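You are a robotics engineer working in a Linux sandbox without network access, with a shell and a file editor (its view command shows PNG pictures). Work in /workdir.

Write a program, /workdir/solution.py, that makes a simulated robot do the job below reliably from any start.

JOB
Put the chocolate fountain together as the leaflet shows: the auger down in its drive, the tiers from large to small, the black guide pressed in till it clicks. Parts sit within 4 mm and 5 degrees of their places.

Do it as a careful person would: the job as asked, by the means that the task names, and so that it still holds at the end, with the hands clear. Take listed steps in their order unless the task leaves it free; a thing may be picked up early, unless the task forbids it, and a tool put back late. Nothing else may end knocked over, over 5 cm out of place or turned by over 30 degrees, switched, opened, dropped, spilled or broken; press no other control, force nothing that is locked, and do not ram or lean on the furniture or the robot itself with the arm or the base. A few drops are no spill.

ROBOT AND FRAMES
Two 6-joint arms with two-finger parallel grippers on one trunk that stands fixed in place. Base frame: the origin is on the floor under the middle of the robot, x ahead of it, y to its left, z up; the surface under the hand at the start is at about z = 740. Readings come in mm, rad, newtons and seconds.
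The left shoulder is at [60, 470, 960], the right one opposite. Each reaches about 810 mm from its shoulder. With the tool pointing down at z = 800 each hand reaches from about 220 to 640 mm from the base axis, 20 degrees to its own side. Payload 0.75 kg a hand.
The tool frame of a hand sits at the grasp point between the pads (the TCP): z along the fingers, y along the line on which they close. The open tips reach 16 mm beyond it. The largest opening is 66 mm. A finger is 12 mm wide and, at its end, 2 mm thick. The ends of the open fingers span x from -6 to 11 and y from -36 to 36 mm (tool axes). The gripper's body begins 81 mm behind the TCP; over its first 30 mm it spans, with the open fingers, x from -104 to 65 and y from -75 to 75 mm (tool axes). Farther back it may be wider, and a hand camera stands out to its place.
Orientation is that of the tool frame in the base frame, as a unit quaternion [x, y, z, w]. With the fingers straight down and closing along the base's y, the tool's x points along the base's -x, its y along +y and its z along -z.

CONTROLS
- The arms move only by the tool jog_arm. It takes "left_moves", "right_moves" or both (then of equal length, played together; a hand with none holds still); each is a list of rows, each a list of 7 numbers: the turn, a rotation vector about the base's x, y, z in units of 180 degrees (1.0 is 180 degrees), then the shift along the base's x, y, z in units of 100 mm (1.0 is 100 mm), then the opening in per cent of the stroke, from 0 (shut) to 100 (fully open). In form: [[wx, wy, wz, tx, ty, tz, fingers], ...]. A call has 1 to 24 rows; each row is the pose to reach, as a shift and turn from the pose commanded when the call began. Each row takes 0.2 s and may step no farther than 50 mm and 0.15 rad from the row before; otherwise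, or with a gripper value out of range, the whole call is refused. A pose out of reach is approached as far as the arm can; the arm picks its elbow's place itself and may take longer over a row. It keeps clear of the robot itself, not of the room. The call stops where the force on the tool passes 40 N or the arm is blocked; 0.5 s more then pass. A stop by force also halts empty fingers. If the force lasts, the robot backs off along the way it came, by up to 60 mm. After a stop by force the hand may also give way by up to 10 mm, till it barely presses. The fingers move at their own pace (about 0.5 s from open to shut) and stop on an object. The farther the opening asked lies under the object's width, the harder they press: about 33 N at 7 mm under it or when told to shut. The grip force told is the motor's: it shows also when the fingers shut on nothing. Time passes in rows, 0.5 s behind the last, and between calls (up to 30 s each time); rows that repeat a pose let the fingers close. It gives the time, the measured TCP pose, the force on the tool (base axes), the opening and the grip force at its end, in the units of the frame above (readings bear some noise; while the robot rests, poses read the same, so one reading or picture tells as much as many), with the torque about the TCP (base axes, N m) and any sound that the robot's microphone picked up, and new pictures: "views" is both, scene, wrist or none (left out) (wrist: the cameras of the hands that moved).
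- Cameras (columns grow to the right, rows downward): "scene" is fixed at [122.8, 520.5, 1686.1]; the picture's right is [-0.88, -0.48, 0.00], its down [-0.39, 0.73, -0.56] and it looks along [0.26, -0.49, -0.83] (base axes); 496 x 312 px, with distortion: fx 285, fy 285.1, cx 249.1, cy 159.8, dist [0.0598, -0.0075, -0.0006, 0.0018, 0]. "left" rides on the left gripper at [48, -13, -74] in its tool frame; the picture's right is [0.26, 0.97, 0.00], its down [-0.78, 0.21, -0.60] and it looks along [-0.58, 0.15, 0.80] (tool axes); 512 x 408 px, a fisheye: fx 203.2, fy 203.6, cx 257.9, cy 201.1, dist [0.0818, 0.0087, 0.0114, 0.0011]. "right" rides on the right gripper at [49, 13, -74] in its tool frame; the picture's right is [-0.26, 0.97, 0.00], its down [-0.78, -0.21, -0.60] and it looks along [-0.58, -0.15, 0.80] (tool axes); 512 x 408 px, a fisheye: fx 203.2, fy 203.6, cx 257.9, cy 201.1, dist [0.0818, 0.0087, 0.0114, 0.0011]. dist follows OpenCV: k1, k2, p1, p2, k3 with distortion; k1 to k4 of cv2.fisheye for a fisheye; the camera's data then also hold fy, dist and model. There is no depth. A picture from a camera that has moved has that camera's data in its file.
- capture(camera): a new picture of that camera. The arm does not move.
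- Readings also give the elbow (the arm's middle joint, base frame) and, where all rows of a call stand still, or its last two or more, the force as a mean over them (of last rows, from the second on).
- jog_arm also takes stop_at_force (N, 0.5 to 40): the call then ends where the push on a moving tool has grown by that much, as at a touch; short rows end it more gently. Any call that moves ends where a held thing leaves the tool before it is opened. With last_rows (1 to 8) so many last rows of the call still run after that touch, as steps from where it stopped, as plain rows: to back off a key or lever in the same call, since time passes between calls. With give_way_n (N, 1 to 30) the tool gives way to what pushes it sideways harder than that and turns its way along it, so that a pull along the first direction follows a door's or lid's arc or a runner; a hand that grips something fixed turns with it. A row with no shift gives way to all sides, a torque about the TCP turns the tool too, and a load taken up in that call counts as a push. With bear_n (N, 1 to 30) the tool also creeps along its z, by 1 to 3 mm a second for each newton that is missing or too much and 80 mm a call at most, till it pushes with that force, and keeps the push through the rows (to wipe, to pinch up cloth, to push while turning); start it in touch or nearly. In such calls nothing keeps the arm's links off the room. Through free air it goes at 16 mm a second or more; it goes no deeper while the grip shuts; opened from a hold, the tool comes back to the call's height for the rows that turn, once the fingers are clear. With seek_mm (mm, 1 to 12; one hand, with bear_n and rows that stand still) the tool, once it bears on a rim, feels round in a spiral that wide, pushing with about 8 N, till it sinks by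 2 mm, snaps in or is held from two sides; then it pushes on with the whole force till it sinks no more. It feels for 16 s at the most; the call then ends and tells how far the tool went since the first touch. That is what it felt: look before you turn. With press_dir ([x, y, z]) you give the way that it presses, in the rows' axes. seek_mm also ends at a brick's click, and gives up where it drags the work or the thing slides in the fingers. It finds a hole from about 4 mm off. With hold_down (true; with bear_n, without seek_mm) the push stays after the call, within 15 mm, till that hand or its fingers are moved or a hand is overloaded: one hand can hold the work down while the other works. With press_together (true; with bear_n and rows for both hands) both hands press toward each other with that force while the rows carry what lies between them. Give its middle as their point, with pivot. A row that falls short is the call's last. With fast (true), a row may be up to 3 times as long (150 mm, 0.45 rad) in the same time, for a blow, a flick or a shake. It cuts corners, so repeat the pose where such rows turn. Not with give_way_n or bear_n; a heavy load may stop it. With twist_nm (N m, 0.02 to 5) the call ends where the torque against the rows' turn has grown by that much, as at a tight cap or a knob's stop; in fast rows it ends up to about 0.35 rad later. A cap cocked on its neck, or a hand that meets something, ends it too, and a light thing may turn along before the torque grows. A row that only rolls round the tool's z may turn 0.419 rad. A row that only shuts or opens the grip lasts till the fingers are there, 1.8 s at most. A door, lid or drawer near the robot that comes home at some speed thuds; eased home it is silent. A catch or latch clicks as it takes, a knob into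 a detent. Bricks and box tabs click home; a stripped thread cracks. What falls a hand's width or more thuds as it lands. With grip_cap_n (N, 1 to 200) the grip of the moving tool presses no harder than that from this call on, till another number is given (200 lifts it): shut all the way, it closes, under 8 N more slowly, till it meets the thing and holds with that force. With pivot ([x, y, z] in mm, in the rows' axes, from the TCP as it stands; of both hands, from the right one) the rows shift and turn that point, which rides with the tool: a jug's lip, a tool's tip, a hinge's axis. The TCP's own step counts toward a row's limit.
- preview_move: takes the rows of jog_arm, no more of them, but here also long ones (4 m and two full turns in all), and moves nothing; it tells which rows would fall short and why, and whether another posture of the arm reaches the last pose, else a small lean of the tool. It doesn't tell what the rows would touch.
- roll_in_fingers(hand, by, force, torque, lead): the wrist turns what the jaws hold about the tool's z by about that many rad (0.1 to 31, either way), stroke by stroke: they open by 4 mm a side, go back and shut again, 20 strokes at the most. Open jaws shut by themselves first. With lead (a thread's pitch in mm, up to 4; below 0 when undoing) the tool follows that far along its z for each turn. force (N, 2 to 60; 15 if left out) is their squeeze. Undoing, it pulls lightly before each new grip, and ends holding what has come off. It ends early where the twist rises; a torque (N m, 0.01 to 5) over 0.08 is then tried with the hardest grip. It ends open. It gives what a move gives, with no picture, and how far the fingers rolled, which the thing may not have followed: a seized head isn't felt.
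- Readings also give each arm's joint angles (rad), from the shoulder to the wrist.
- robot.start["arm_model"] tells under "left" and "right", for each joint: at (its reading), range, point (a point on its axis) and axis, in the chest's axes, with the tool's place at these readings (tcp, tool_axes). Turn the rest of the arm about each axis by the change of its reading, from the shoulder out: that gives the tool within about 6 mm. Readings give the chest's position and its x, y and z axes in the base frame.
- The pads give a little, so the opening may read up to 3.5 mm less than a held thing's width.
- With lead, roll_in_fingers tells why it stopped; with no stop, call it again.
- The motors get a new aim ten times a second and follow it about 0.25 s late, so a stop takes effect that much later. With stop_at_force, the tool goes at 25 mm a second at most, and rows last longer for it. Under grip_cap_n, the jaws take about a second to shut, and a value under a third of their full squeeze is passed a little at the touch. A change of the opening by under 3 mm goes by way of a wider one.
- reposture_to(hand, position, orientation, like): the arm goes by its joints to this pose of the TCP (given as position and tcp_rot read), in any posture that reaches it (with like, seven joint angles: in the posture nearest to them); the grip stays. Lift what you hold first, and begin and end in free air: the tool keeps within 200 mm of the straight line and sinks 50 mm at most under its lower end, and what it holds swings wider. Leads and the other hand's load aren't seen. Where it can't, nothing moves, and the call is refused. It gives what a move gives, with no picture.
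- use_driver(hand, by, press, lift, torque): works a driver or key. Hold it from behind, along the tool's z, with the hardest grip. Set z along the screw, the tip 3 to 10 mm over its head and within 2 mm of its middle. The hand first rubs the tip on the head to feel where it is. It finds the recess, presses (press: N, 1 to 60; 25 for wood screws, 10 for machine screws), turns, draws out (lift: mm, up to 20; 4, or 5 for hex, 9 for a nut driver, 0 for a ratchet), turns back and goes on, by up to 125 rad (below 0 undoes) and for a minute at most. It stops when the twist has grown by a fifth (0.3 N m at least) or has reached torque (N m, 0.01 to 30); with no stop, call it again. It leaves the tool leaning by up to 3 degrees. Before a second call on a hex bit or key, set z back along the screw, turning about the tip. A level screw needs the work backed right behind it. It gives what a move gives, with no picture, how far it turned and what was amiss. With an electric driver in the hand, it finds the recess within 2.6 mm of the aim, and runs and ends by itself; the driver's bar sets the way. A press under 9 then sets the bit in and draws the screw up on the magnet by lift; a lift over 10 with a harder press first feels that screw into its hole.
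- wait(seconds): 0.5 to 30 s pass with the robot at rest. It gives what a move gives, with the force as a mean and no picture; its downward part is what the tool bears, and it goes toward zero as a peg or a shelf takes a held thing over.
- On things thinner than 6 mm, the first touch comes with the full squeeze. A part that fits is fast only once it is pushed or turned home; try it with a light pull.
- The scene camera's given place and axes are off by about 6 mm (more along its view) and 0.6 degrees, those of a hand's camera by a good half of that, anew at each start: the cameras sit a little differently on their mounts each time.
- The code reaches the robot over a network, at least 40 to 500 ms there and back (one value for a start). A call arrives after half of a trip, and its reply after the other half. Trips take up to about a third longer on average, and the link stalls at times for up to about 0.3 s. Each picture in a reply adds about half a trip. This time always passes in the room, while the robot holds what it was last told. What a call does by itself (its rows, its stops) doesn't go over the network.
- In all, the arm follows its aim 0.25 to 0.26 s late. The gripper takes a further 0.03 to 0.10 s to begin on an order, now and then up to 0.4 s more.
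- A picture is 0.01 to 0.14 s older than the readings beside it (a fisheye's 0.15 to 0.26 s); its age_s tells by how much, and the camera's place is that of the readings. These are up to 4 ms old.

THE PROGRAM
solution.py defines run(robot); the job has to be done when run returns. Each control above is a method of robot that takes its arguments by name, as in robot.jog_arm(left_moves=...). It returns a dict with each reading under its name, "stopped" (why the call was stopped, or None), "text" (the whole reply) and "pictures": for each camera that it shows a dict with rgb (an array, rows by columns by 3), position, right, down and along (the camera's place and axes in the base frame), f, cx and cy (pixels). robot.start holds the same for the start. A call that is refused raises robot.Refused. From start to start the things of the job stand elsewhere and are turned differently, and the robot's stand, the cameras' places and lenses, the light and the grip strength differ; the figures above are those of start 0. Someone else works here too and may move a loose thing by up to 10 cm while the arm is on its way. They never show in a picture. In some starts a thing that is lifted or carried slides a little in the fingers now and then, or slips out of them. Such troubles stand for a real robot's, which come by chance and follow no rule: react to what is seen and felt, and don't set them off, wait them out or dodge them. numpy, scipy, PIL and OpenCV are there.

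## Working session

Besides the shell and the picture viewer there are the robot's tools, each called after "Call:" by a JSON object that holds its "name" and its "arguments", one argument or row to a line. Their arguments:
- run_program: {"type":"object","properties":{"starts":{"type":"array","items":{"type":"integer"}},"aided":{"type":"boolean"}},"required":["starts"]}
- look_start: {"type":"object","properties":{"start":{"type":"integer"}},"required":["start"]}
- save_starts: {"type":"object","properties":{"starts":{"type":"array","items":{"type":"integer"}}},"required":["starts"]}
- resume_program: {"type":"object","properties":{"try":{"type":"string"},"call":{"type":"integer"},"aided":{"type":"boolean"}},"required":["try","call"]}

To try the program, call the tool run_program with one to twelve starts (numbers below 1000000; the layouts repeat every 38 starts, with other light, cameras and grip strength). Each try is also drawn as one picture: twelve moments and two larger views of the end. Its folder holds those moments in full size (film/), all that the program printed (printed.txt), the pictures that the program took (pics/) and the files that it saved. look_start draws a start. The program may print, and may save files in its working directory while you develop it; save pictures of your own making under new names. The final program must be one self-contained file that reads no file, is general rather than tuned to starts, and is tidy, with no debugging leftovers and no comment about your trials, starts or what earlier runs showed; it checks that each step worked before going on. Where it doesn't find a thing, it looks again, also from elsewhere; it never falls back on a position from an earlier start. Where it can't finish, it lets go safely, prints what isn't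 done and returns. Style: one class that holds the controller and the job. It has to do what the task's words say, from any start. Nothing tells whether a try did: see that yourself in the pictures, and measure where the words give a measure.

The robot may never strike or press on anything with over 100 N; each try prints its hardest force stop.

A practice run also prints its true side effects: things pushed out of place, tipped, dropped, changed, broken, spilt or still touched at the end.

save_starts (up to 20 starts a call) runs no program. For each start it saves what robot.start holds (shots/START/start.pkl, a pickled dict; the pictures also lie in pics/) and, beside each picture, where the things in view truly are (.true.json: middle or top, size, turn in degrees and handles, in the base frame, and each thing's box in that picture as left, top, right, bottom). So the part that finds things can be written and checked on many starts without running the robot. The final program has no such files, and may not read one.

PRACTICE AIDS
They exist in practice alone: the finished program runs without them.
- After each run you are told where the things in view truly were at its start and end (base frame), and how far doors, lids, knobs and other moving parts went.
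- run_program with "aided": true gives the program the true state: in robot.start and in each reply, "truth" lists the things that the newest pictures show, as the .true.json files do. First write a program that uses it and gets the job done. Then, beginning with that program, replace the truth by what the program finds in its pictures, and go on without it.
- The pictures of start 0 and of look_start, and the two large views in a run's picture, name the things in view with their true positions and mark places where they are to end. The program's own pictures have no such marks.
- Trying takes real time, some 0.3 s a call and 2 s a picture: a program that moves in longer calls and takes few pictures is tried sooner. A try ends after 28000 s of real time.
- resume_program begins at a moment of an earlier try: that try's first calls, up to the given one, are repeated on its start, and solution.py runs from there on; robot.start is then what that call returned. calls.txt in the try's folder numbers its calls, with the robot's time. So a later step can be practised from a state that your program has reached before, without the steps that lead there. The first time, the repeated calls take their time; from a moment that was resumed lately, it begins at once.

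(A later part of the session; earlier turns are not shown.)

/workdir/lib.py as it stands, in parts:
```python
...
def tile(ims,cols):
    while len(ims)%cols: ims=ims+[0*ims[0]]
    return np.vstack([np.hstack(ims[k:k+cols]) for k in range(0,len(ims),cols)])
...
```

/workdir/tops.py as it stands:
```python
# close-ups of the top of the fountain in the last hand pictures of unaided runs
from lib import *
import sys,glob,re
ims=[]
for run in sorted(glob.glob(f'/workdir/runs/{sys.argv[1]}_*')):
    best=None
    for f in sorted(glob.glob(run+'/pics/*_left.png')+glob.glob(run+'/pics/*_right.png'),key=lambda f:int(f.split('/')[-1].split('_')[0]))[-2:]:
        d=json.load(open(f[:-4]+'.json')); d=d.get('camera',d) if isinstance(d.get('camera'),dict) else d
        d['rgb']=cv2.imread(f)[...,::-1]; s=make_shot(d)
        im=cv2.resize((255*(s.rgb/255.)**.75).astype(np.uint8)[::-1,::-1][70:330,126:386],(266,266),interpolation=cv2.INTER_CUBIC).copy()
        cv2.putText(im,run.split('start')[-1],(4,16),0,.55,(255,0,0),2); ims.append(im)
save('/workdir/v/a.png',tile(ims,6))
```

View /workdir/v/a.png

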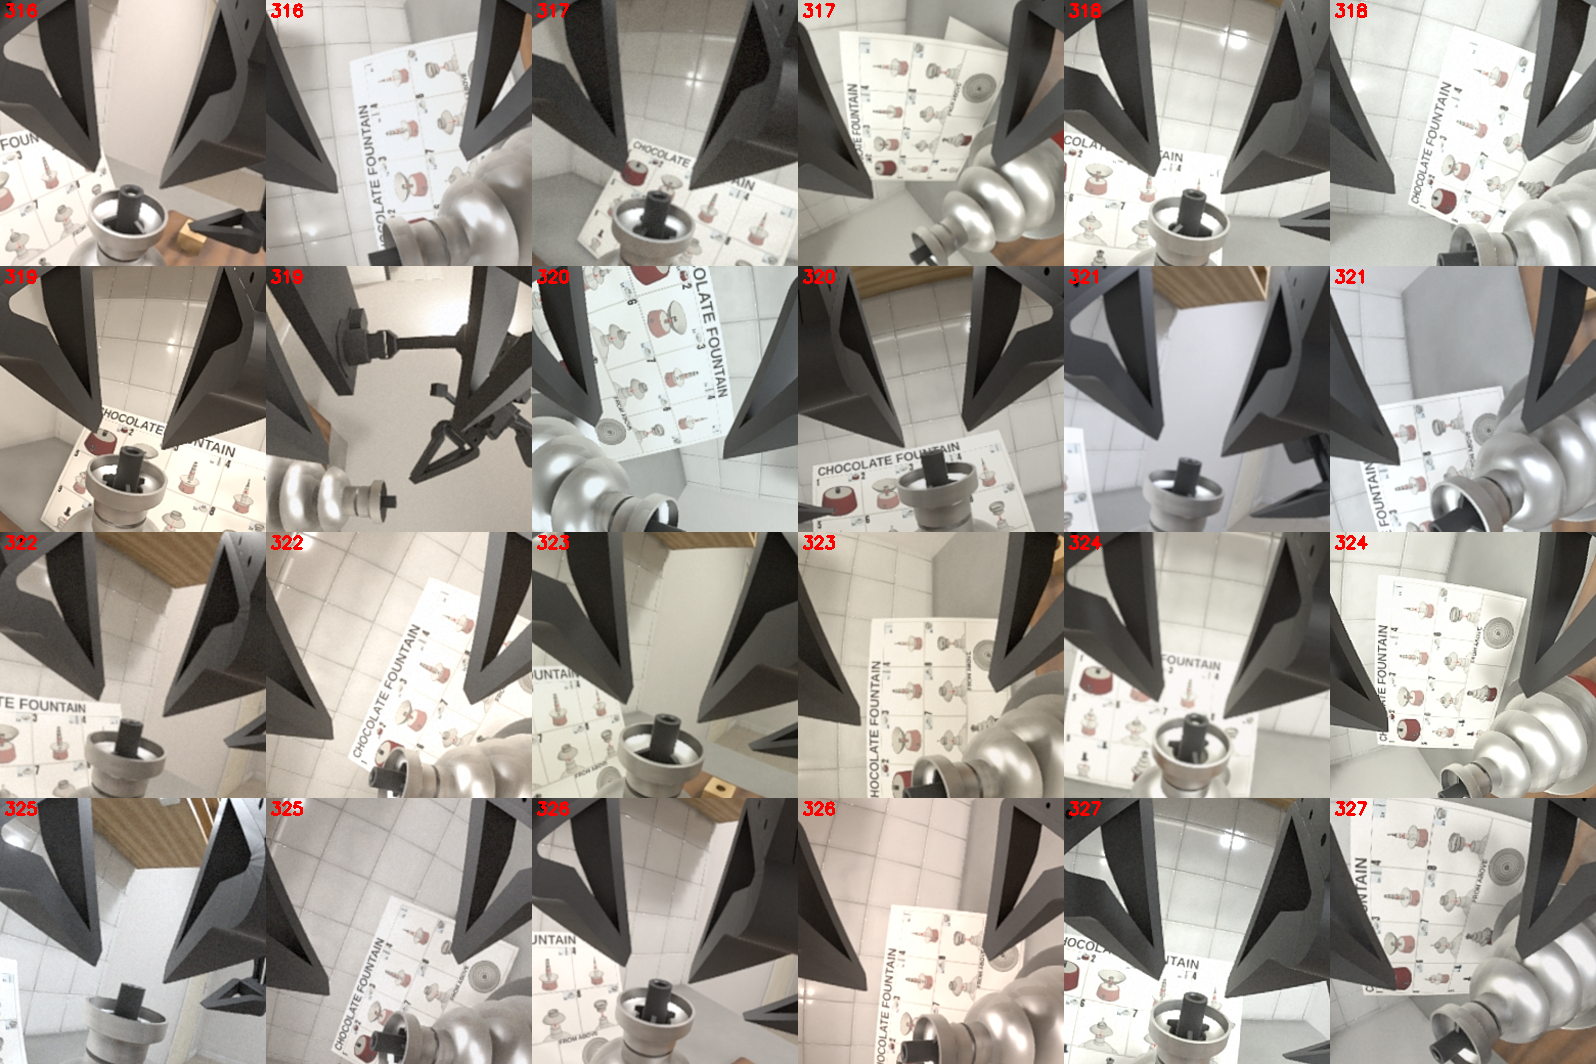

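View /workdir/v/b.png

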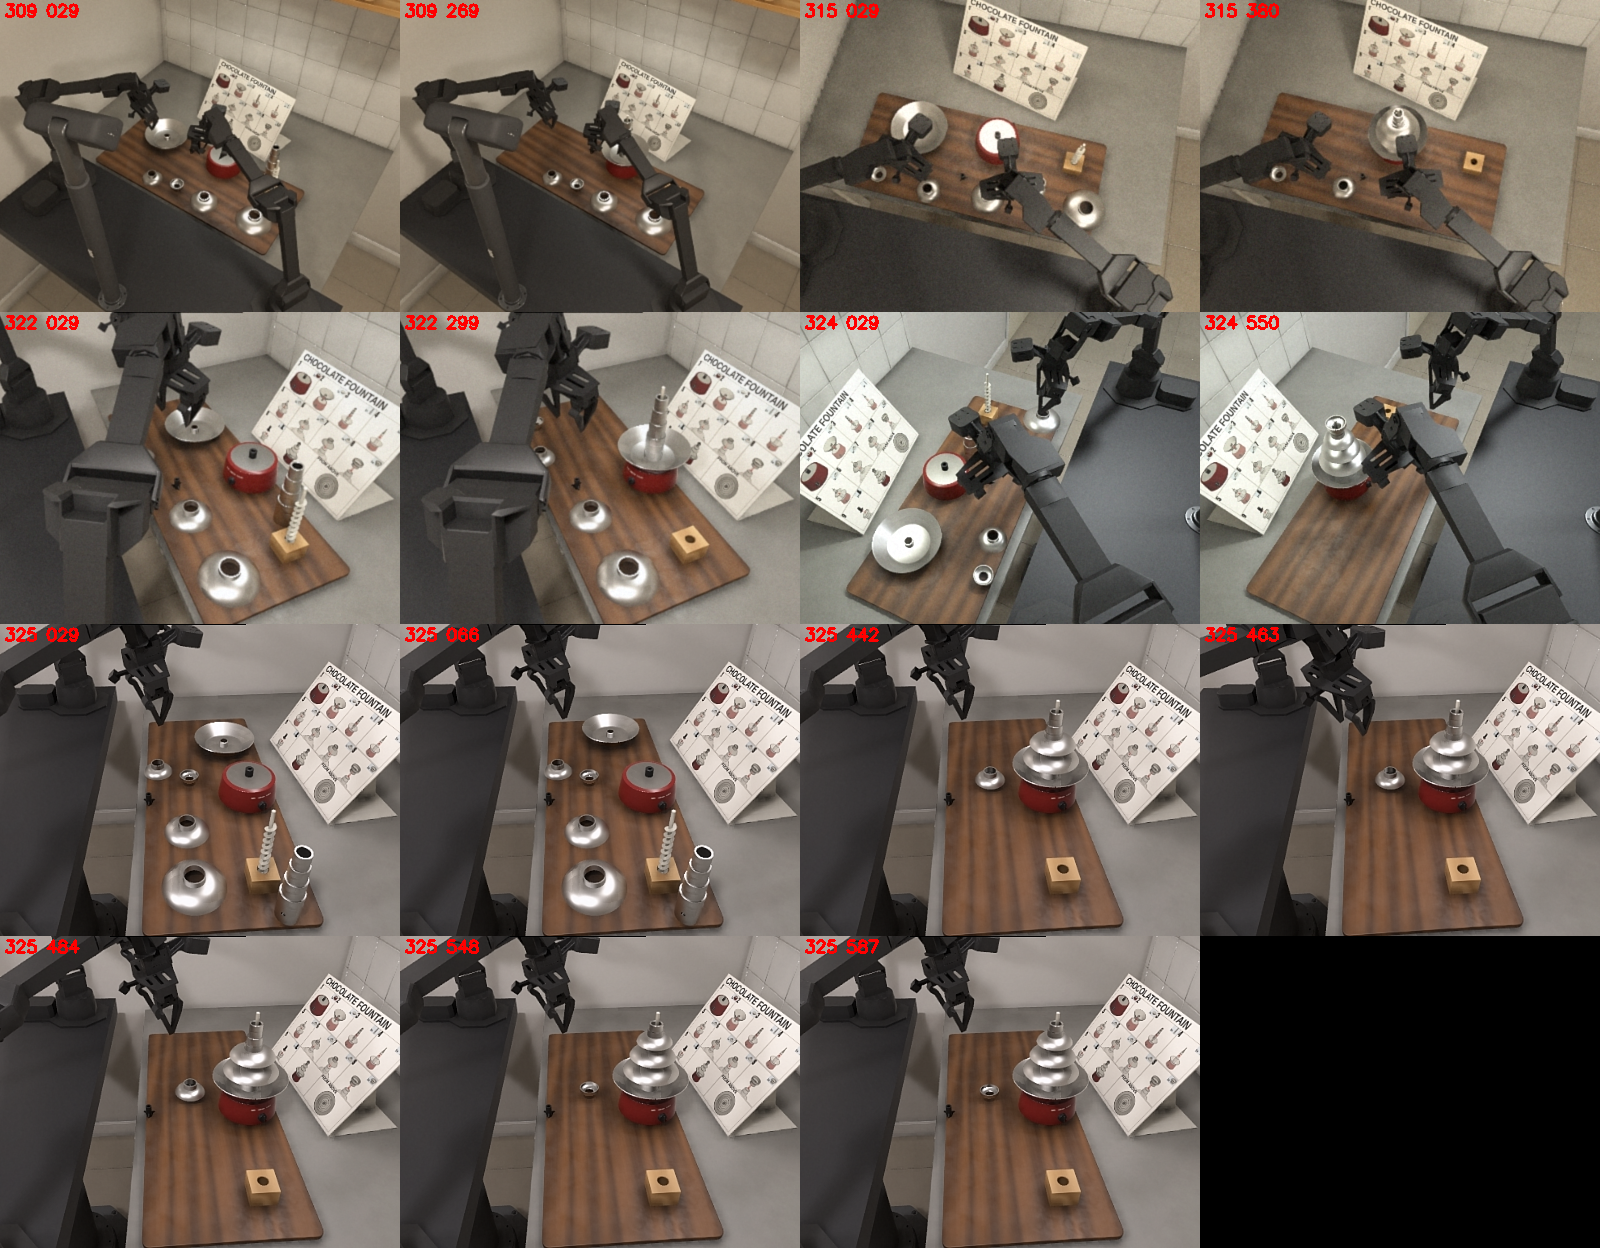

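Call:
{"name": "run_program", "arguments": {
  "starts": [328,329,330,331,332,333,334,335,336,337,338,339]
}}

```text
start 328: the program ran to its end; ended at 954 s after 520 calls; force stops 0; side effects: none; picture: runs/035_start328/film.png
truly, at the start (base frame, mm): fountain base middle [554.0, 95.0, 802.0], turned -89.0 degrees; fountain basin middle [530.0, 354.0, 773.0], turned 68.0 degrees; fountain column middle [597.0, -53.0, 846.0], turned -9.0 degrees; fountain auger middle [557.0, -220.0, 861.0], turned -89.0 degrees; large tier middle [408.0, -312.0, 775.0], turned -101.0 degrees; middle tier middle [370.0, -120.0, 772.0], turned 67.0 degrees; small tier middle [318.0, 298.0, 771.0], turned -62.0 degrees; fountain crown middle [346.0, 423.0, 768.0], turned -113.0 degrees; auger guide middle [361.0, 42.0, 771.0], turned -93.0 degrees; walnut serving board middle [474.0, 93.0, 747.0], turned -89.0 degrees; auger holder middle [557.0, -220.0, 776.0], turned -89.0 degrees
truly, at the end (base frame, mm): fountain base middle [554.0, 95.0, 802.0], turned -89.0 degrees; fountain basin middle [560.0, 94.0, 848.0], turned 58.0 degrees; fountain column middle [560.0, 94.0, 924.0], turned -30.0 degrees; large tier middle [561.0, 94.0, 903.0], turned -65.0 degrees; middle tier middle [561.0, 94.0, 945.0], turned 90.0 degrees; small tier middle [560.0, 94.0, 984.0], turned -152.0 degrees; fountain crown middle [561.0, 94.0, 1019.0], turned -68.0 degrees; auger guide middle [559.0, 91.0, 1031.0], turned -117.0 degrees
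The fountain is assembled and its guide has clicked.

start 329: the program ran to its end; ended at 882 s after 458 calls; force stops 0; side effects: none; picture: runs/035_start329/film.png
truly, at the start (base frame, mm): fountain base middle [524.0, 47.0, 802.0], turned -99.0 degrees; fountain basin middle [537.0, 287.0, 773.0], turned 3.0 degrees; fountain column middle [583.0, -157.0, 846.0], turned -120.0 degrees; fountain auger middle [509.0, -241.0, 861.0], turned -90.0 degrees; large tier middle [347.0, -298.0, 775.0], turned 1.0 degrees; middle tier middle [324.0, -54.0, 772.0], turned -30.0 degrees; small tier middle [304.0, 153.0, 771.0], turned 131.0 degrees; fountain crown middle [289.0, 370.0, 768.0], turned 8.0 degrees; auger guide middle [500.0, -85.0, 771.0], turned -115.0 degrees; walnut serving board middle [433.0, 74.0, 747.0], turned -90.0 degrees; auger holder middle [509.0, -241.0, 776.0], turned -90.0 degrees; fountain leaflet middle [763.0, 93.0, 873.0], turned -87.0 degrees
truly, at the end (base frame, mm): fountain base middle [524.0, 47.0, 802.0], turned -99.0 degrees; fountain basin middle [530.0, 46.0, 848.0], turned -3.0 degrees; fountain column middle [530.0, 46.0, 924.0], turned -76.0 degrees; large tier middle [530.0, 46.0, 903.0], turned -53.0 degrees; middle tier middle [530.0, 46.0, 945.0], turned -17.0 degrees; small tier middle [530.0, 46.0, 984.0], turned -157.0 degrees; fountain crown middle [529.0, 46.0, 1019.0], turned 73.0 degrees; auger guide middle [529.0, 42.0, 1031.0], turned -102.0 degrees; auger holder middle [510.0, -240.0, 776.0], turned -90.0 degrees
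The fountain is assembled and its guide has clicked.

start 330: the program ran to its end; ended at 873 s after 489 calls; force stops 0; side effects: none; picture: runs/035_start330/film.png
truly, at the start (base frame, mm): fountain base middle [596.0, 220.0, 802.0], turned -98.0 degrees; fountain basin middle [529.0, 509.0, 773.0], turned -7.0 degrees; fountain column middle [579.0, 29.0, 846.0], turned -3.0 degrees; fountain auger middle [553.0, -117.0, 861.0], turned -89.0 degrees; large tier middle [381.0, -215.0, 774.0], turned 150.0 degrees; middle tier middle [342.0, 69.0, 772.0], turned 151.0 degrees; small tier middle [361.0, 324.0, 771.0], turned -89.0 degrees; fountain crown middle [305.0, 475.0, 768.0], turned 12.0 degrees; auger guide middle [415.0, 221.0, 771.0], turned 90.0 degrees; auger holder middle [553.0, -117.0, 776.0], turned -89.0 degrees; walnut serving board middle [470.0, 196.0, 747.0], turned -89.0 degrees; fountain leaflet middle [806.0, 280.0, 873.0], turned -91.0 degrees
truly, at the end (base frame, mm): fountain base middle [596.0, 219.0, 802.0], turned -98.0 degrees; fountain basin middle [601.0, 219.0, 848.0], turned -18.0 degrees; fountain column middle [601.0, 218.0, 924.0], turned 40.0 degrees; large tier middle [602.0, 218.0, 903.0], turned -177.0 degrees; middle tier middle [602.0, 218.0, 945.0], turned -137.0 degrees; small tier middle [602.0, 218.0, 984.0], turned -38.0 degrees; fountain crown middle [601.0, 218.0, 1019.0], turned -71.0 degrees; auger guide middle [604.0, 221.0, 1031.0], turned 50.0 degrees
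basin: the basin is not where it was expected
The fountain is assembled and its guide has clicked.

start 331: the program ran to its end; ended at 810 s after 435 calls; force stops 0; side effects: none; picture: runs/035_start331/film.png
truly, at the start (base frame, mm): fountain base middle [552.0, -5.0, 802.0], turned 119.0 degrees; fountain basin middle [529.0, 232.0, 773.0], turned -89.0 degrees; fountain column middle [593.0, -201.0, 846.0], turned 85.0 degrees; fountain auger middle [566.0, -297.0, 861.0], turned -89.0 degrees; large tier middle [428.0, -392.0, 775.0], turned -104.0 degrees; middle tier middle [371.0, -133.0, 772.0], turned 0.0 degrees; small tier middle [369.0, 109.0, 771.0], turned -96.0 degrees; fountain crown middle [316.0, 237.0, 768.0], turned 65.0 degrees; auger guide middle [366.0, 28.0, 771.0], turned -57.0 degrees; walnut serving board middle [484.0, 16.0, 747.0], turned -89.0 degrees; auger holder middle [566.0, -297.0, 776.0], turned -89.0 degrees
truly, at the end (base frame, mm): fountain base middle [552.0, -5.0, 802.0], turned 119.0 degrees; fountain basin middle [548.0, -7.0, 848.0], turned -76.0 degrees; fountain column middle [547.0, -7.0, 924.0], turned 127.0 degrees; large tier middle [547.0, -7.0, 903.0], turned -129.0 degrees; middle tier middle [548.0, -7.0, 945.0], turned -48.0 degrees; small tier middle [547.0, -7.0, 984.0], turned -39.0 degrees; fountain crown middle [547.0, -7.0, 1019.0], turned 146.0 degrees; auger guide middle [551.0, -8.0, 1031.0], turned -15.0 degrees; auger holder middle [566.0, -297.0, 776.0], turned -89.0 degrees
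The fountain is assembled and its guide has clicked.

start 332: the program ran to its end; ended at 891 s after 493 calls; force stops 0; side effects: none; picture: runs/035_start332/film.png
truly, at the start (base frame, mm): fountain base middle [551.0, -52.0, 802.0], turned 172.0 degrees; fountain basin middle [571.0, 241.0, 773.0], turned 94.0 degrees; fountain column middle [634.0, -225.0, 846.0], turned -47.0 degrees; fountain auger middle [538.0, -313.0, 861.0], turned -91.0 degrees; large tier middle [422.0, -313.0, 775.0], turned -1.0 degrees; middle tier middle [351.0, -144.0, 772.0], turned 36.0 degrees; small tier middle [342.0, 98.0, 771.0], turned -37.0 degrees; fountain crown middle [362.0, 251.0, 768.0], turned -91.0 degrees; auger guide middle [377.0, 337.0, 771.0], turned -137.0 degrees; walnut serving board middle [471.0, 4.0, 747.0], turned -91.0 degrees; auger holder middle [538.0, -313.0, 776.0], turned -91.0 degrees
truly, at the end (base frame, mm): fountain base middle [551.0, -52.0, 802.0], turned 172.0 degrees; fountain basin middle [551.0, -58.0, 848.0], turned 93.0 degrees; fountain column middle [551.0, -58.0, 924.0], turned -15.0 degrees; large tier middle [551.0, -58.0, 903.0], turned 62.0 degrees; middle tier middle [551.0, -58.0, 945.0], turned -15.0 degrees; small tier middle [551.0, -58.0, 984.0], turned -49.0 degrees; fountain crown middle [551.0, -58.0, 1019.0], turned -134.0 degrees; auger guide middle [548.0, -57.0, 1031.0], turned 176.0 degrees; auger holder middle [538.0, -313.0, 776.0], turned -91.0 degrees
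The fountain is assembled and its guide has clicked.

start 333: the program ran to its end; ended at 970 s after 520 calls; force stops 0; side effects: none; picture: runs/035_start333/film.png
truly, at the start (base frame, mm): fountain base middle [551.0, 103.0, 802.0], turned -89.0 degrees; fountain basin middle [551.0, 340.0, 773.0], turned 100.0 degrees; fountain column middle [356.0, 61.0, 846.0], turned 168.0 degrees; fountain auger middle [552.0, -212.0, 861.0], turned -89.0 degrees; large tier middle [377.0, -245.0, 775.0], turned -76.0 degrees; middle tier middle [376.0, -82.0, 772.0], turned 8.0 degrees; small tier middle [359.0, 205.0, 771.0], turned -14.0 degrees; fountain crown middle [315.0, 422.0, 768.0], turned -65.0 degrees; auger guide middle [419.0, 119.0, 771.0], turned -114.0 degrees; auger holder middle [552.0, -212.0, 776.0], turned -89.0 degrees; walnut serving board middle [471.0, 102.0, 747.0], turned -89.0 degrees
truly, at the end (base frame, mm): fountain base middle [551.0, 103.0, 802.0], turned -89.0 degrees; fountain basin middle [555.0, 103.0, 848.0], turned 89.0 degrees; fountain column middle [555.0, 104.0, 924.0], turned -147.0 degrees; large tier middle [556.0, 104.0, 903.0], turned -24.0 degrees; middle tier middle [556.0, 104.0, 945.0], turned 32.0 degrees; small tier middle [556.0, 103.0, 984.0], turned -74.0 degrees; fountain crown middle [555.0, 104.0, 1019.0], turned -20.0 degrees; auger guide middle [553.0, 102.0, 1031.0], turned -136.0 degrees
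The fountain is assembled and its guide has clicked.

start 334: the program ran to its end; ended at 849 s after 470 calls; force stops 0; side effects: none; picture: runs/035_start334/film.png
truly, at the start (base frame, mm): fountain base middle [596.0, 139.0, 802.0], turned -102.0 degrees; fountain basin middle [416.0, 499.0, 773.0], turned 70.0 degrees; fountain column middle [440.0, 150.0, 846.0], turned 147.0 degrees; fountain auger middle [538.0, -127.0, 861.0], turned -91.0 degrees; large tier middle [340.0, -160.0, 775.0], turned 86.0 degrees; middle tier middle [338.0, 21.0, 772.0], turned 24.0 degrees; small tier middle [331.0, 296.0, 771.0], turned -13.0 degrees; fountain crown middle [435.0, 235.0, 768.0], turned 23.0 degrees; auger guide middle [364.0, 157.0, 771.0], turned 95.0 degrees; walnut serving board middle [469.0, 189.0, 747.0], turned -91.0 degrees; auger holder middle [538.0, -127.0, 776.0], turned -91.0 degrees
truly, at the end (base frame, mm): fountain base middle [596.0, 138.0, 802.0], turned -102.0 degrees; fountain basin middle [602.0, 137.0, 848.0], turned 70.0 degrees; fountain column middle [602.0, 136.0, 924.0], turned 130.0 degrees; large tier middle [602.0, 136.0, 903.0], turned 118.0 degrees; middle tier middle [603.0, 136.0, 945.0], turned 87.0 degrees; small tier middle [602.0, 136.0, 984.0], turned -92.0 degrees; fountain crown middle [603.0, 136.0, 1019.0], turned 80.0 degrees; auger guide middle [605.0, 139.0, 1031.0], turned 50.0 degrees
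The fountain is assembled and its guide has clicked.

start 335: the program ran to its end; ended at 1176 s after 605 calls; force stops 0; side effects: none; picture: runs/035_start335/film.png
truly, at the start (base frame, mm): fountain base middle [515.0, 83.0, 802.0], turned 1.0 degrees; fountain basin middle [526.0, 408.0, 773.0], turned 10.0 degrees; fountain column middle [595.0, -53.0, 846.0], turned -22.0 degrees; fountain auger middle [522.0, -153.0, 861.0], turned -88.0 degrees; large tier middle [334.0, -227.0, 775.0], turned 84.0 degrees; middle tier middle [306.0, 19.0, 772.0], turned -120.0 degrees; small tier middle [292.0, 229.0, 771.0], turned -50.0 degrees; fountain crown middle [287.0, 458.0, 768.0], turned 19.0 degrees; auger guide middle [393.0, 222.0, 771.0], turned 66.0 degrees; walnut serving board middle [435.0, 159.0, 747.0], turned -88.0 degrees; auger holder middle [522.0, -153.0, 776.0], turned -88.0 degrees
truly, at the end (base frame, mm): fountain base middle [515.0, 83.0, 802.0], turned 1.0 degrees; fountain basin middle [515.0, 87.0, 848.0], turned -9.0 degrees; fountain column middle [515.0, 87.0, 924.0], turned 6.0 degrees; large tier middle [516.0, 87.0, 903.0], turned 122.0 degrees; middle tier middle [516.0, 87.0, 945.0], turned -114.0 degrees; small tier middle [516.0, 87.0, 984.0], turned 38.0 degrees; fountain crown middle [515.0, 87.0, 1019.0], turned -75.0 degrees; auger guide middle [513.0, 90.0, 1031.0], turned 123.0 degrees
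column: the left arm was stopped: stopped in row 4 (left hand): the held thing left the tool; the commanded pose is now the measured one
The fountain is assembled and its guide has clicked.

start 336: the program ran to its end; ended at 889 s after 469 calls; force stops 0; side effects: none; picture: runs/035_start336/film.png
truly, at the start (base frame, mm): fountain base middle [579.0, -27.0, 802.0], turned -106.0 degrees; fountain basin middle [561.0, 302.0, 773.0], turned 121.0 degrees; fountain column middle [602.0, -175.0, 846.0], turned -135.0 degrees; fountain auger middle [548.0, -255.0, 861.0], turned -90.0 degrees; large tier middle [363.0, -339.0, 775.0], turned -11.0 degrees; middle tier middle [394.0, -59.0, 772.0], turned 98.0 degrees; small tier middle [336.0, 137.0, 771.0], turned -9.0 degrees; fountain crown middle [315.0, 340.0, 768.0], turned 78.0 degrees; auger guide middle [480.0, -221.0, 771.0], turned -31.0 degrees; walnut serving board middle [473.0, 60.0, 747.0], turned -90.0 degrees; auger holder middle [548.0, -255.0, 776.0], turned -90.0 degrees
truly, at the end (base frame, mm): fountain base middle [579.0, -27.0, 802.0], turned -106.0 degrees; fountain basin middle [585.0, -29.0, 848.0], turned 62.0 degrees; fountain column middle [585.0, -29.0, 924.0], turned -98.0 degrees; large tier middle [585.0, -29.0, 903.0], turned -63.0 degrees; middle tier middle [585.0, -29.0, 945.0], turned 60.0 degrees; small tier middle [585.0, -29.0, 984.0], turned -46.0 degrees; fountain crown middle [585.0, -29.0, 1019.0], turned 160.0 degrees; auger guide middle [588.0, -28.0, 1031.0], turned 20.0 degrees; auger holder middle [548.0, -255.0, 776.0], turned -90.0 degrees
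The fountain is assembled and its guide has clicked.

start 337: the program ran to its end; ended at 874 s after 470 calls; force stops 0; side effects: none; picture: runs/035_start337/film.png
truly, at the start (base frame, mm): fountain base middle [580.0, -2.0, 802.0], turned 137.0 degrees; fountain basin middle [570.0, 249.0, 773.0], turned -81.0 degrees; fountain column middle [643.0, -201.0, 846.0], turned -83.0 degrees; fountain auger middle [550.0, -238.0, 861.0], turned -89.0 degrees; large tier middle [352.0, -333.0, 772.0], turned -10.0 degrees; middle tier middle [371.0, -110.0, 772.0], turned 107.0 degrees; small tier middle [321.0, 170.0, 771.0], turned -100.0 degrees; fountain crown middle [356.0, 386.0, 768.0], turned -4.0 degrees; auger guide middle [409.0, 63.0, 771.0], turned 147.0 degrees; walnut serving board middle [467.0, 75.0, 747.0], turned -89.0 degrees; auger holder middle [550.0, -238.0, 776.0], turned -89.0 degrees
truly, at the end (base frame, mm): fountain base middle [580.0, -2.0, 802.0], turned 137.0 degrees; fountain basin middle [576.0, -6.0, 848.0], turned -124.0 degrees; fountain column middle [576.0, -6.0, 924.0], turned -97.0 degrees; large tier middle [576.0, -5.0, 903.0], turned 106.0 degrees; middle tier middle [576.0, -5.0, 945.0], turned 64.0 degrees; small tier middle [576.0, -6.0, 984.0], turned -24.0 degrees; fountain crown middle [577.0, -6.0, 1019.0], turned 82.0 degrees; auger guide middle [573.0, -7.0, 1031.0], turned -169.0 degrees
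crown: the crown is not where it was expected
The fountain is assembled and its guide has clicked.

start 338: the program ran to its end; ended at 921 s after 515 calls; force stops 0; side effects: none; picture: runs/035_start338/film.png
truly, at the start (base frame, mm): fountain base middle [556.0, 33.0, 802.0], turned -89.0 degrees; fountain basin middle [523.0, 248.0, 773.0], turned -89.0 degrees; fountain column middle [777.0, -201.0, 765.0], turned 81.0 degrees; fountain auger middle [556.0, -282.0, 861.0], turned -89.0 degrees; large tier middle [375.0, -376.0, 775.0], turned -106.0 degrees; middle tier middle [512.0, -156.0, 772.0], turned 166.0 degrees; small tier middle [362.0, 126.0, 771.0], turned 167.0 degrees; fountain crown middle [352.0, 364.0, 768.0], turned -10.0 degrees; auger guide middle [407.0, 1.0, 771.0], turned 29.0 degrees; auger holder middle [556.0, -282.0, 776.0], turned -89.0 degrees; walnut serving board middle [476.0, 32.0, 747.0], turned -89.0 degrees
truly, at the end (base frame, mm): fountain base middle [556.0, 33.0, 802.0], turned -89.0 degrees; fountain basin middle [561.0, 32.0, 848.0], turned -76.0 degrees; fountain column middle [561.0, 32.0, 924.0], turned 28.0 degrees; large tier middle [562.0, 32.0, 903.0], turned -12.0 degrees; middle tier middle [561.0, 32.0, 945.0], turned -148.0 degrees; small tier middle [561.0, 33.0, 984.0], turned -140.0 degrees; fountain crown middle [561.0, 32.0, 1019.0], turned 52.0 degrees; auger guide middle [565.0, 33.0, 1031.0], turned 7.0 degrees; auger holder middle [556.0, -282.0, 776.0], turned -89.0 degrees
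The fountain is assembled and its guide has clicked.

start 339: the program ran to its end; ended at 1113 s after 522 calls; force stops 0; side effects: none; picture: runs/035_start339/film.png
truly, at the start (base frame, mm): fountain base middle [503.0, 60.0, 802.0], turned -90.0 degrees; fountain basin middle [526.0, 321.0, 773.0], turned 73.0 degrees; fountain column middle [582.0, -177.0, 846.0], turned 61.0 degrees; fountain auger middle [498.0, -255.0, 861.0], turned -90.0 degrees; large tier middle [361.0, -337.0, 775.0], turned 160.0 degrees; middle tier middle [348.0, -92.0, 772.0], turned -90.0 degrees; small tier middle [301.0, 213.0, 771.0], turned 69.0 degrees; fountain crown middle [286.0, 346.0, 768.0], turned -82.0 degrees; auger guide middle [375.0, 29.0, 771.0], turned 59.0 degrees; walnut serving board middle [423.0, 60.0, 747.0], turned -90.0 degrees; auger holder middle [498.0, -255.0, 776.0], turned -90.0 degrees
truly, at the end (base frame, mm): fountain base middle [503.0, 60.0, 802.0], turned -90.0 degrees; fountain basin middle [509.0, 60.0, 848.0], turned 58.0 degrees; fountain column middle [508.0, 60.0, 924.0], turned 113.0 degrees; large tier middle [509.0, 60.0, 903.0], turned 112.0 degrees; middle tier middle [509.0, 60.0, 945.0], turned -69.0 degrees; small tier middle [509.0, 60.0, 984.0], turned 138.0 degrees; fountain crown middle [509.0, 60.0, 1019.0], turned -28.0 degrees; auger guide middle [512.0, 63.0, 1031.0], turned 44.0 degrees; auger holder middle [498.0, -255.0, 776.0], turned -90.0 degrees
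middle: the left arm was stopped: stopped in row 10 (left hand): the held thing left the tool; the commanded pose is now the measured one
The fountain is assembled and its guide has clicked.
```

```bash
cd /workdir; python tops.py 035; grep -B3 "held thing left" runs/0[23]*/log.txt | grep -v TROUBLE | cut -c1-190 | head -90; python - <<'E'
import glob,cv2,numpy as np
from lib import tile
ims=[]
for r in ('035_start335','035_start339','035_start330','035_start337'):
    f=sorted(glob.glob(f'runs/{r}/pics/*_scene.png'),key=lambda f:int(f.split('/')[-1].split('_')[0]))
    print(r,[x.split('/')[-1][:3] for x in f])
    for x in [f[1],f[3]]+f[-3::2]:
        im=cv2.imread(x)[0:312,60:460].copy(); cv2.putText(im,r[-3:]+' '+x.split('/')[-1][:3],(4,16),0,.55,(0,0,255),2); ims.append(im)
cv2.imwrite('v/b.png',tile(ims,4))
E
```

```text
runs/022_start0/log.txt-  look 38 large 0.82/400 d[-0.4  0.3  0.1] tilt[-0.1 -0. ]
runs/022_start0/log.txt-  look 39 large 0.74/453 d[ 0.6 -1.1 -0.8] tilt[ 0.  -0.5]
runs/022_start0/log.txt-pass_on #217  right
runs/022_start0/log.txt:  [218 jog_arm t=437.2] stopped in row 11 (right hand): the held thing left the tool; the commanded pose is now the measured one {}
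--
runs/022_start0/log.txt-    r=super().drive(arm,path,learn,*a,**k)
runs/022_start0/log.txt-  File "<src>", line 618, in drive
runs/022_start0/log.txt-    raise Trouble(f"the {arm.name} arm was stopped: {reply['stopped']}")
runs/022_start0/log.txt:lib.Trouble: the right arm was stopped: stopped in row 11 (right hand): the held thing left the tool; the commanded pose is now the measured one
--
runs/024_start10/log.txt-  look 9 basin 0.57/347 d[-0.1 -0.2  0.1] tilt[0.  0.3]
runs/024_start10/log.txt-  look 10 basin 0.50/324 d[-2.6  0.1 -3.8] tilt[-1. -1.]
runs/024_start10/log.txt-fit #33  basin left width 2.3
runs/024_start10/log.txt:  [34 jog_arm t=64.4] stopped in row 13 (left hand): the held thing left the tool; the commanded pose is now the measured one {}
--
runs/024_start10/log.txt-pick #280  middle left pitch 65 az -31 at [393. -50. 754.]
runs/024_start10/log.txt-  look 43 middle 0.86/283 d[1.9 0.9 0.3] tilt[0. 0.]
runs/024_start10/log.txt-  look 44 middle 0.88/255 d[-0.1  0.2  0.2] tilt[0.1 0. ]
runs/024_start10/log.txt:  [295 jog_arm t=553.4] stopped in row 9 (left hand): the held thing left the tool; the commanded pose is now the measured one {}
--
runs/024_start8/log.txt-  look 33 large 0.89/283 d[-0.3 -0.9 -0. ] tilt[-0.1  0.1]
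runs/024_start8/log.txt-  look 34 large 0.84/276 d[ 1.3 -0.3  0.8] tilt[0.3 0.6]
runs/024_start8/log.txt-fit #204  large right width 48.4
runs/024_start8/log.txt:  [205 jog_arm t=370.7] stopped in row 11 (right hand): the held thing left the tool; the commanded pose is now the measured one {}
--
runs/026_start17/log.txt-pick #440  crown left pitch 53 az 105 at [355.3 471.1 754. ]
runs/026_start17/log.txt-  look 65 crown 0.74/273 d[ 0.8 -1.2 -0.1] tilt[-0.  0.]
runs/026_start17/log.txt-  look 66 crown 0.78/328 d[ 0.1 -0.3 -0. ] tilt[-0.  0.]
runs/026_start17/log.txt:  [455 jog_arm t=825.1] stopped in row 10 (left hand): the held thing left the tool; the commanded pose is now the measured one {}
--
runs/026_start22/log.txt-  look 9 basin 0.56/355 d[ 0.  -0.3  0. ] tilt[-0.1  0.3]
runs/026_start22/log.txt-  look 10 basin 0.50/319 d[ 1.5  4.3 -2.9] tilt[ 2.  -1.1]
runs/026_start22/log.txt-fit #40  basin left width 2.3
runs/026_start22/log.txt:  [41 jog_arm t=99.5] stopped in row 11 (left hand): the held thing left the tool; the commanded pose is now the measured one {}
--
runs/026_start25/log.txt-pick #431  small left pitch 53 az -143 at [303.7 152.2 754. ]
runs/026_start25/log.txt-  look 58 small 0.72/239 d[-2.3 -2.3 -0. ] tilt[-0. -0.]
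runs/026_start25/log.txt-  look 59 small 0.74/313 d[0.3 0.2 0. ] tilt[-0.1 -0.1]
runs/026_start25/log.txt:  [446 jog_arm t=811.8] stopped in row 10 (left hand): the held thing left the tool; the commanded pose is now the measured one {}
--
runs/027_start28/log.txt-  look 42 middle 0.82/355 d[-0.1 -0.   0. ] tilt[-0.   0.1]
runs/027_start28/log.txt-  look 43 middle 0.85/296 d[ 1.6  1.3 -2.3] tilt[-0.3  0.3]
runs/027_start28/log.txt-fit #276  middle right width 42.4
runs/027_start28/log.txt:  [277 jog_arm t=488.4] stopped in row 11 (right hand): the held thing left the tool; the commanded pose is now the measured one {}
--
runs/030_start55/log.txt-pick #207  large left pitch 60 az -45 at [ 380.9 -188.7  754. ]
runs/030_start55/log.txt-  look 32 large 0.80/327 d[-2.2 -1.9  0.1] tilt[0. 0.]
runs/030_start55/log.txt-  look 33 large 0.78/415 d[-0.5  0.1 -0.2] tilt[0. 0.]
runs/030_start55/log.txt:  [223 jog_arm t=385.8] stopped in row 10 (left hand): the held thing left the tool; the commanded pose is now the measured one {}
--
runs/030_start58/log.txt-  look 49 middle 0.77/363 d[-0.2  0.5  0.2] tilt[ 0.1 -0.1]
runs/030_start58/log.txt-  look 50 middle 0.74/309 d[1.8 0.4 0.1] tilt[-0.1 -0.8]
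runs/030_start58/log.txt-fit #321  middle left width 42.3
runs/030_start58/log.txt:  [322 jog_arm t=688.9] stopped in row 8 (left hand): the held thing left the tool; the commanded pose is now the measured one {}
035_start335 ['000', '011', '020', '029', '099', '115', '122', '129', '137', '144', '151', '159', '166', '173', '198']
035_start339 ['000', '011', '020', '029', '352', '359', '366']
035_start330 ['000', '011', '019', '027', '050', '058', '066']
035_start337 ['000', '011', '020', '029', '411', '418', '425']
```

View /workdir/v/a.png

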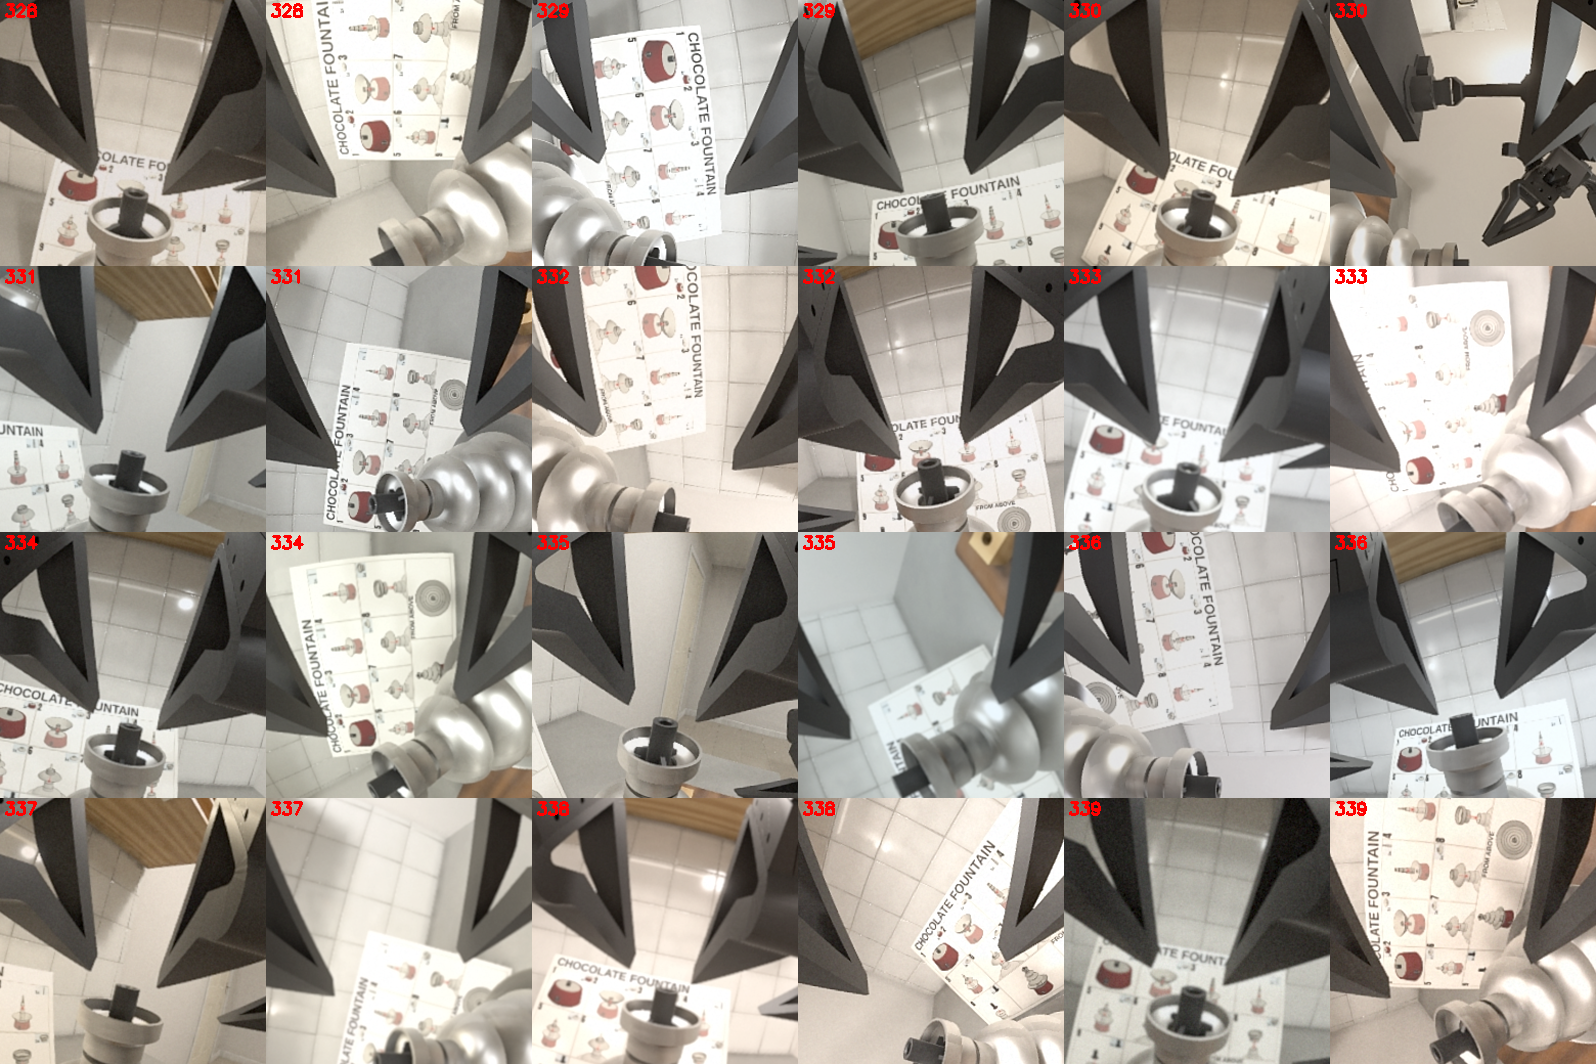

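View /workdir/v/b.png

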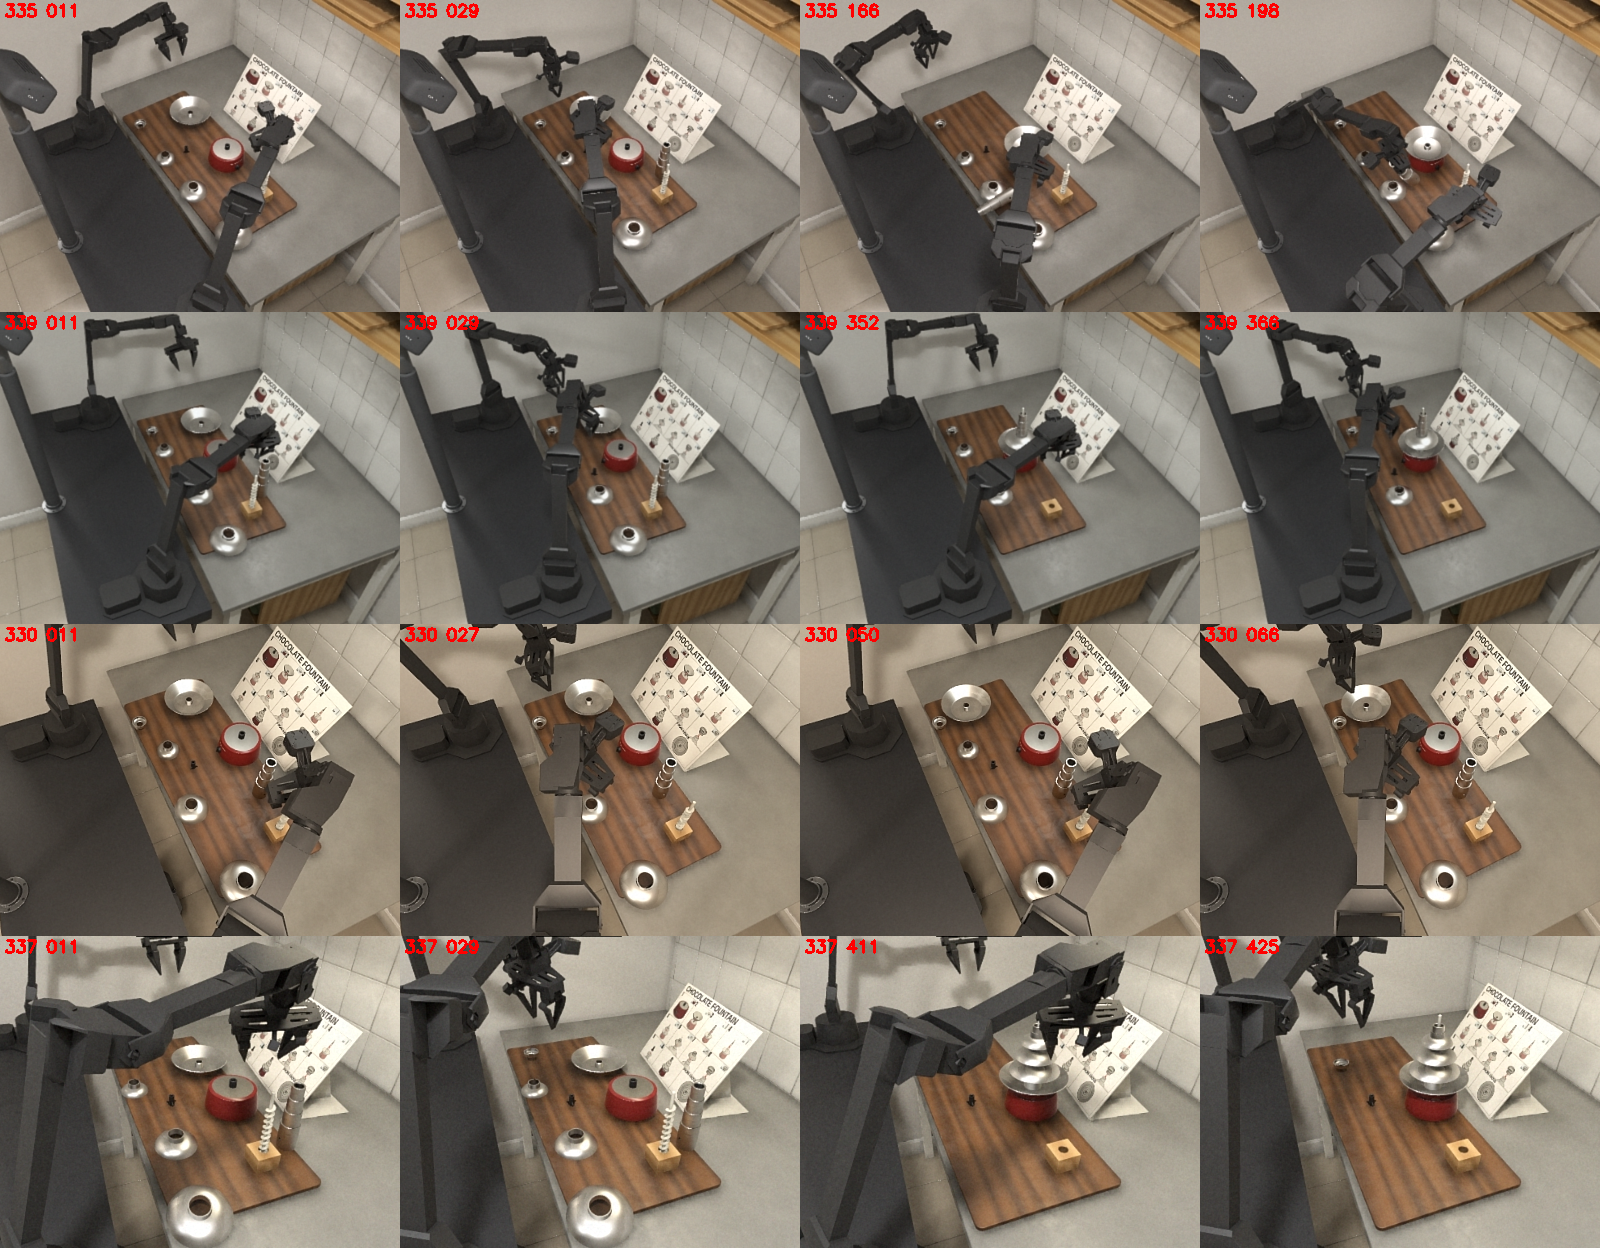

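```bash
cd /workdir && python - <<'E'
import glob,cv2,numpy as np
from lib import tile
r='035_start335'
f=sorted(glob.glob(f'runs/{r}/pics/*.png'),key=lambda f:int(f.split('/')[-1].split('_')[0]))
f=[x for x in f if 70<=int(x.split('/')[-1][:3])<=116]
print([x.split('/')[-1] for x in f])
ims=[]
for x in f[-15:]:
    im=cv2.imread(x)
    if 'scene' not in x: im=im[::-1,::-1]
    im=cv2.resize((255*(im/255.)**.75).astype(np.uint8),(400,320)).copy(); cv2.putText(im,x.split('/')[-1][:-4],(4,16),0,.55,(0,0,255),2); ims.append(im)
cv2.imwrite('v/b.png',tile(ims,4))
E
sed -n 70,112p runs/035_start335/calls.txt | tr '\n' ';'
```

```text
['070_left.png', '071_right.png', '077_left.png', '078_right.png', '086_left.png', '089_left.png', '096_left.png', '098_right.png', '099_scene.png', '110_left.png', '114_right.png', '115_scene.png']
70 154.3 s wait;71 154.5 s capture;72 157.1 s jog_arm;73 158.6 s jog_arm;74 159.8 s jog_arm;75 162.4 s jog_arm;76 163.6 s wait;77 163.7 s capture;78 165.1 s wait;79 165.2 s capture;80 165.5 s capture;81 186.0 s jog_arm;82 187.2 s jog_arm;83 188.8 s wait;84 189.7 s reposture_to;85 191.1 s jog_arm;86 193.8 s jog_arm;87 198.7 s jog_arm;88 199.8 s wait;89 199.9 s capture;90 203.3 s jog_arm;91 206.5 s jog_arm;92 207.6 s wait;93 207.8 s capture;94 208.0 s capture;95 212.0 s jog_arm;96 213.1 s wait;97 213.2 s capture;98 217.4 s jog_arm;99 218.5 s wait;100 218.7 s capture;101 218.9 s capture;102 223.5 s jog_arm;103 224.6 s wait;104 224.7 s capture;105 229.2 s jog_arm;106 230.3 s wait;107 230.4 s capture;108 230.6 s capture;109 242.5 s jog_arm;110 243.7 s wait;111 243.8 s capture;112 248.2 s jog_arm;
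```

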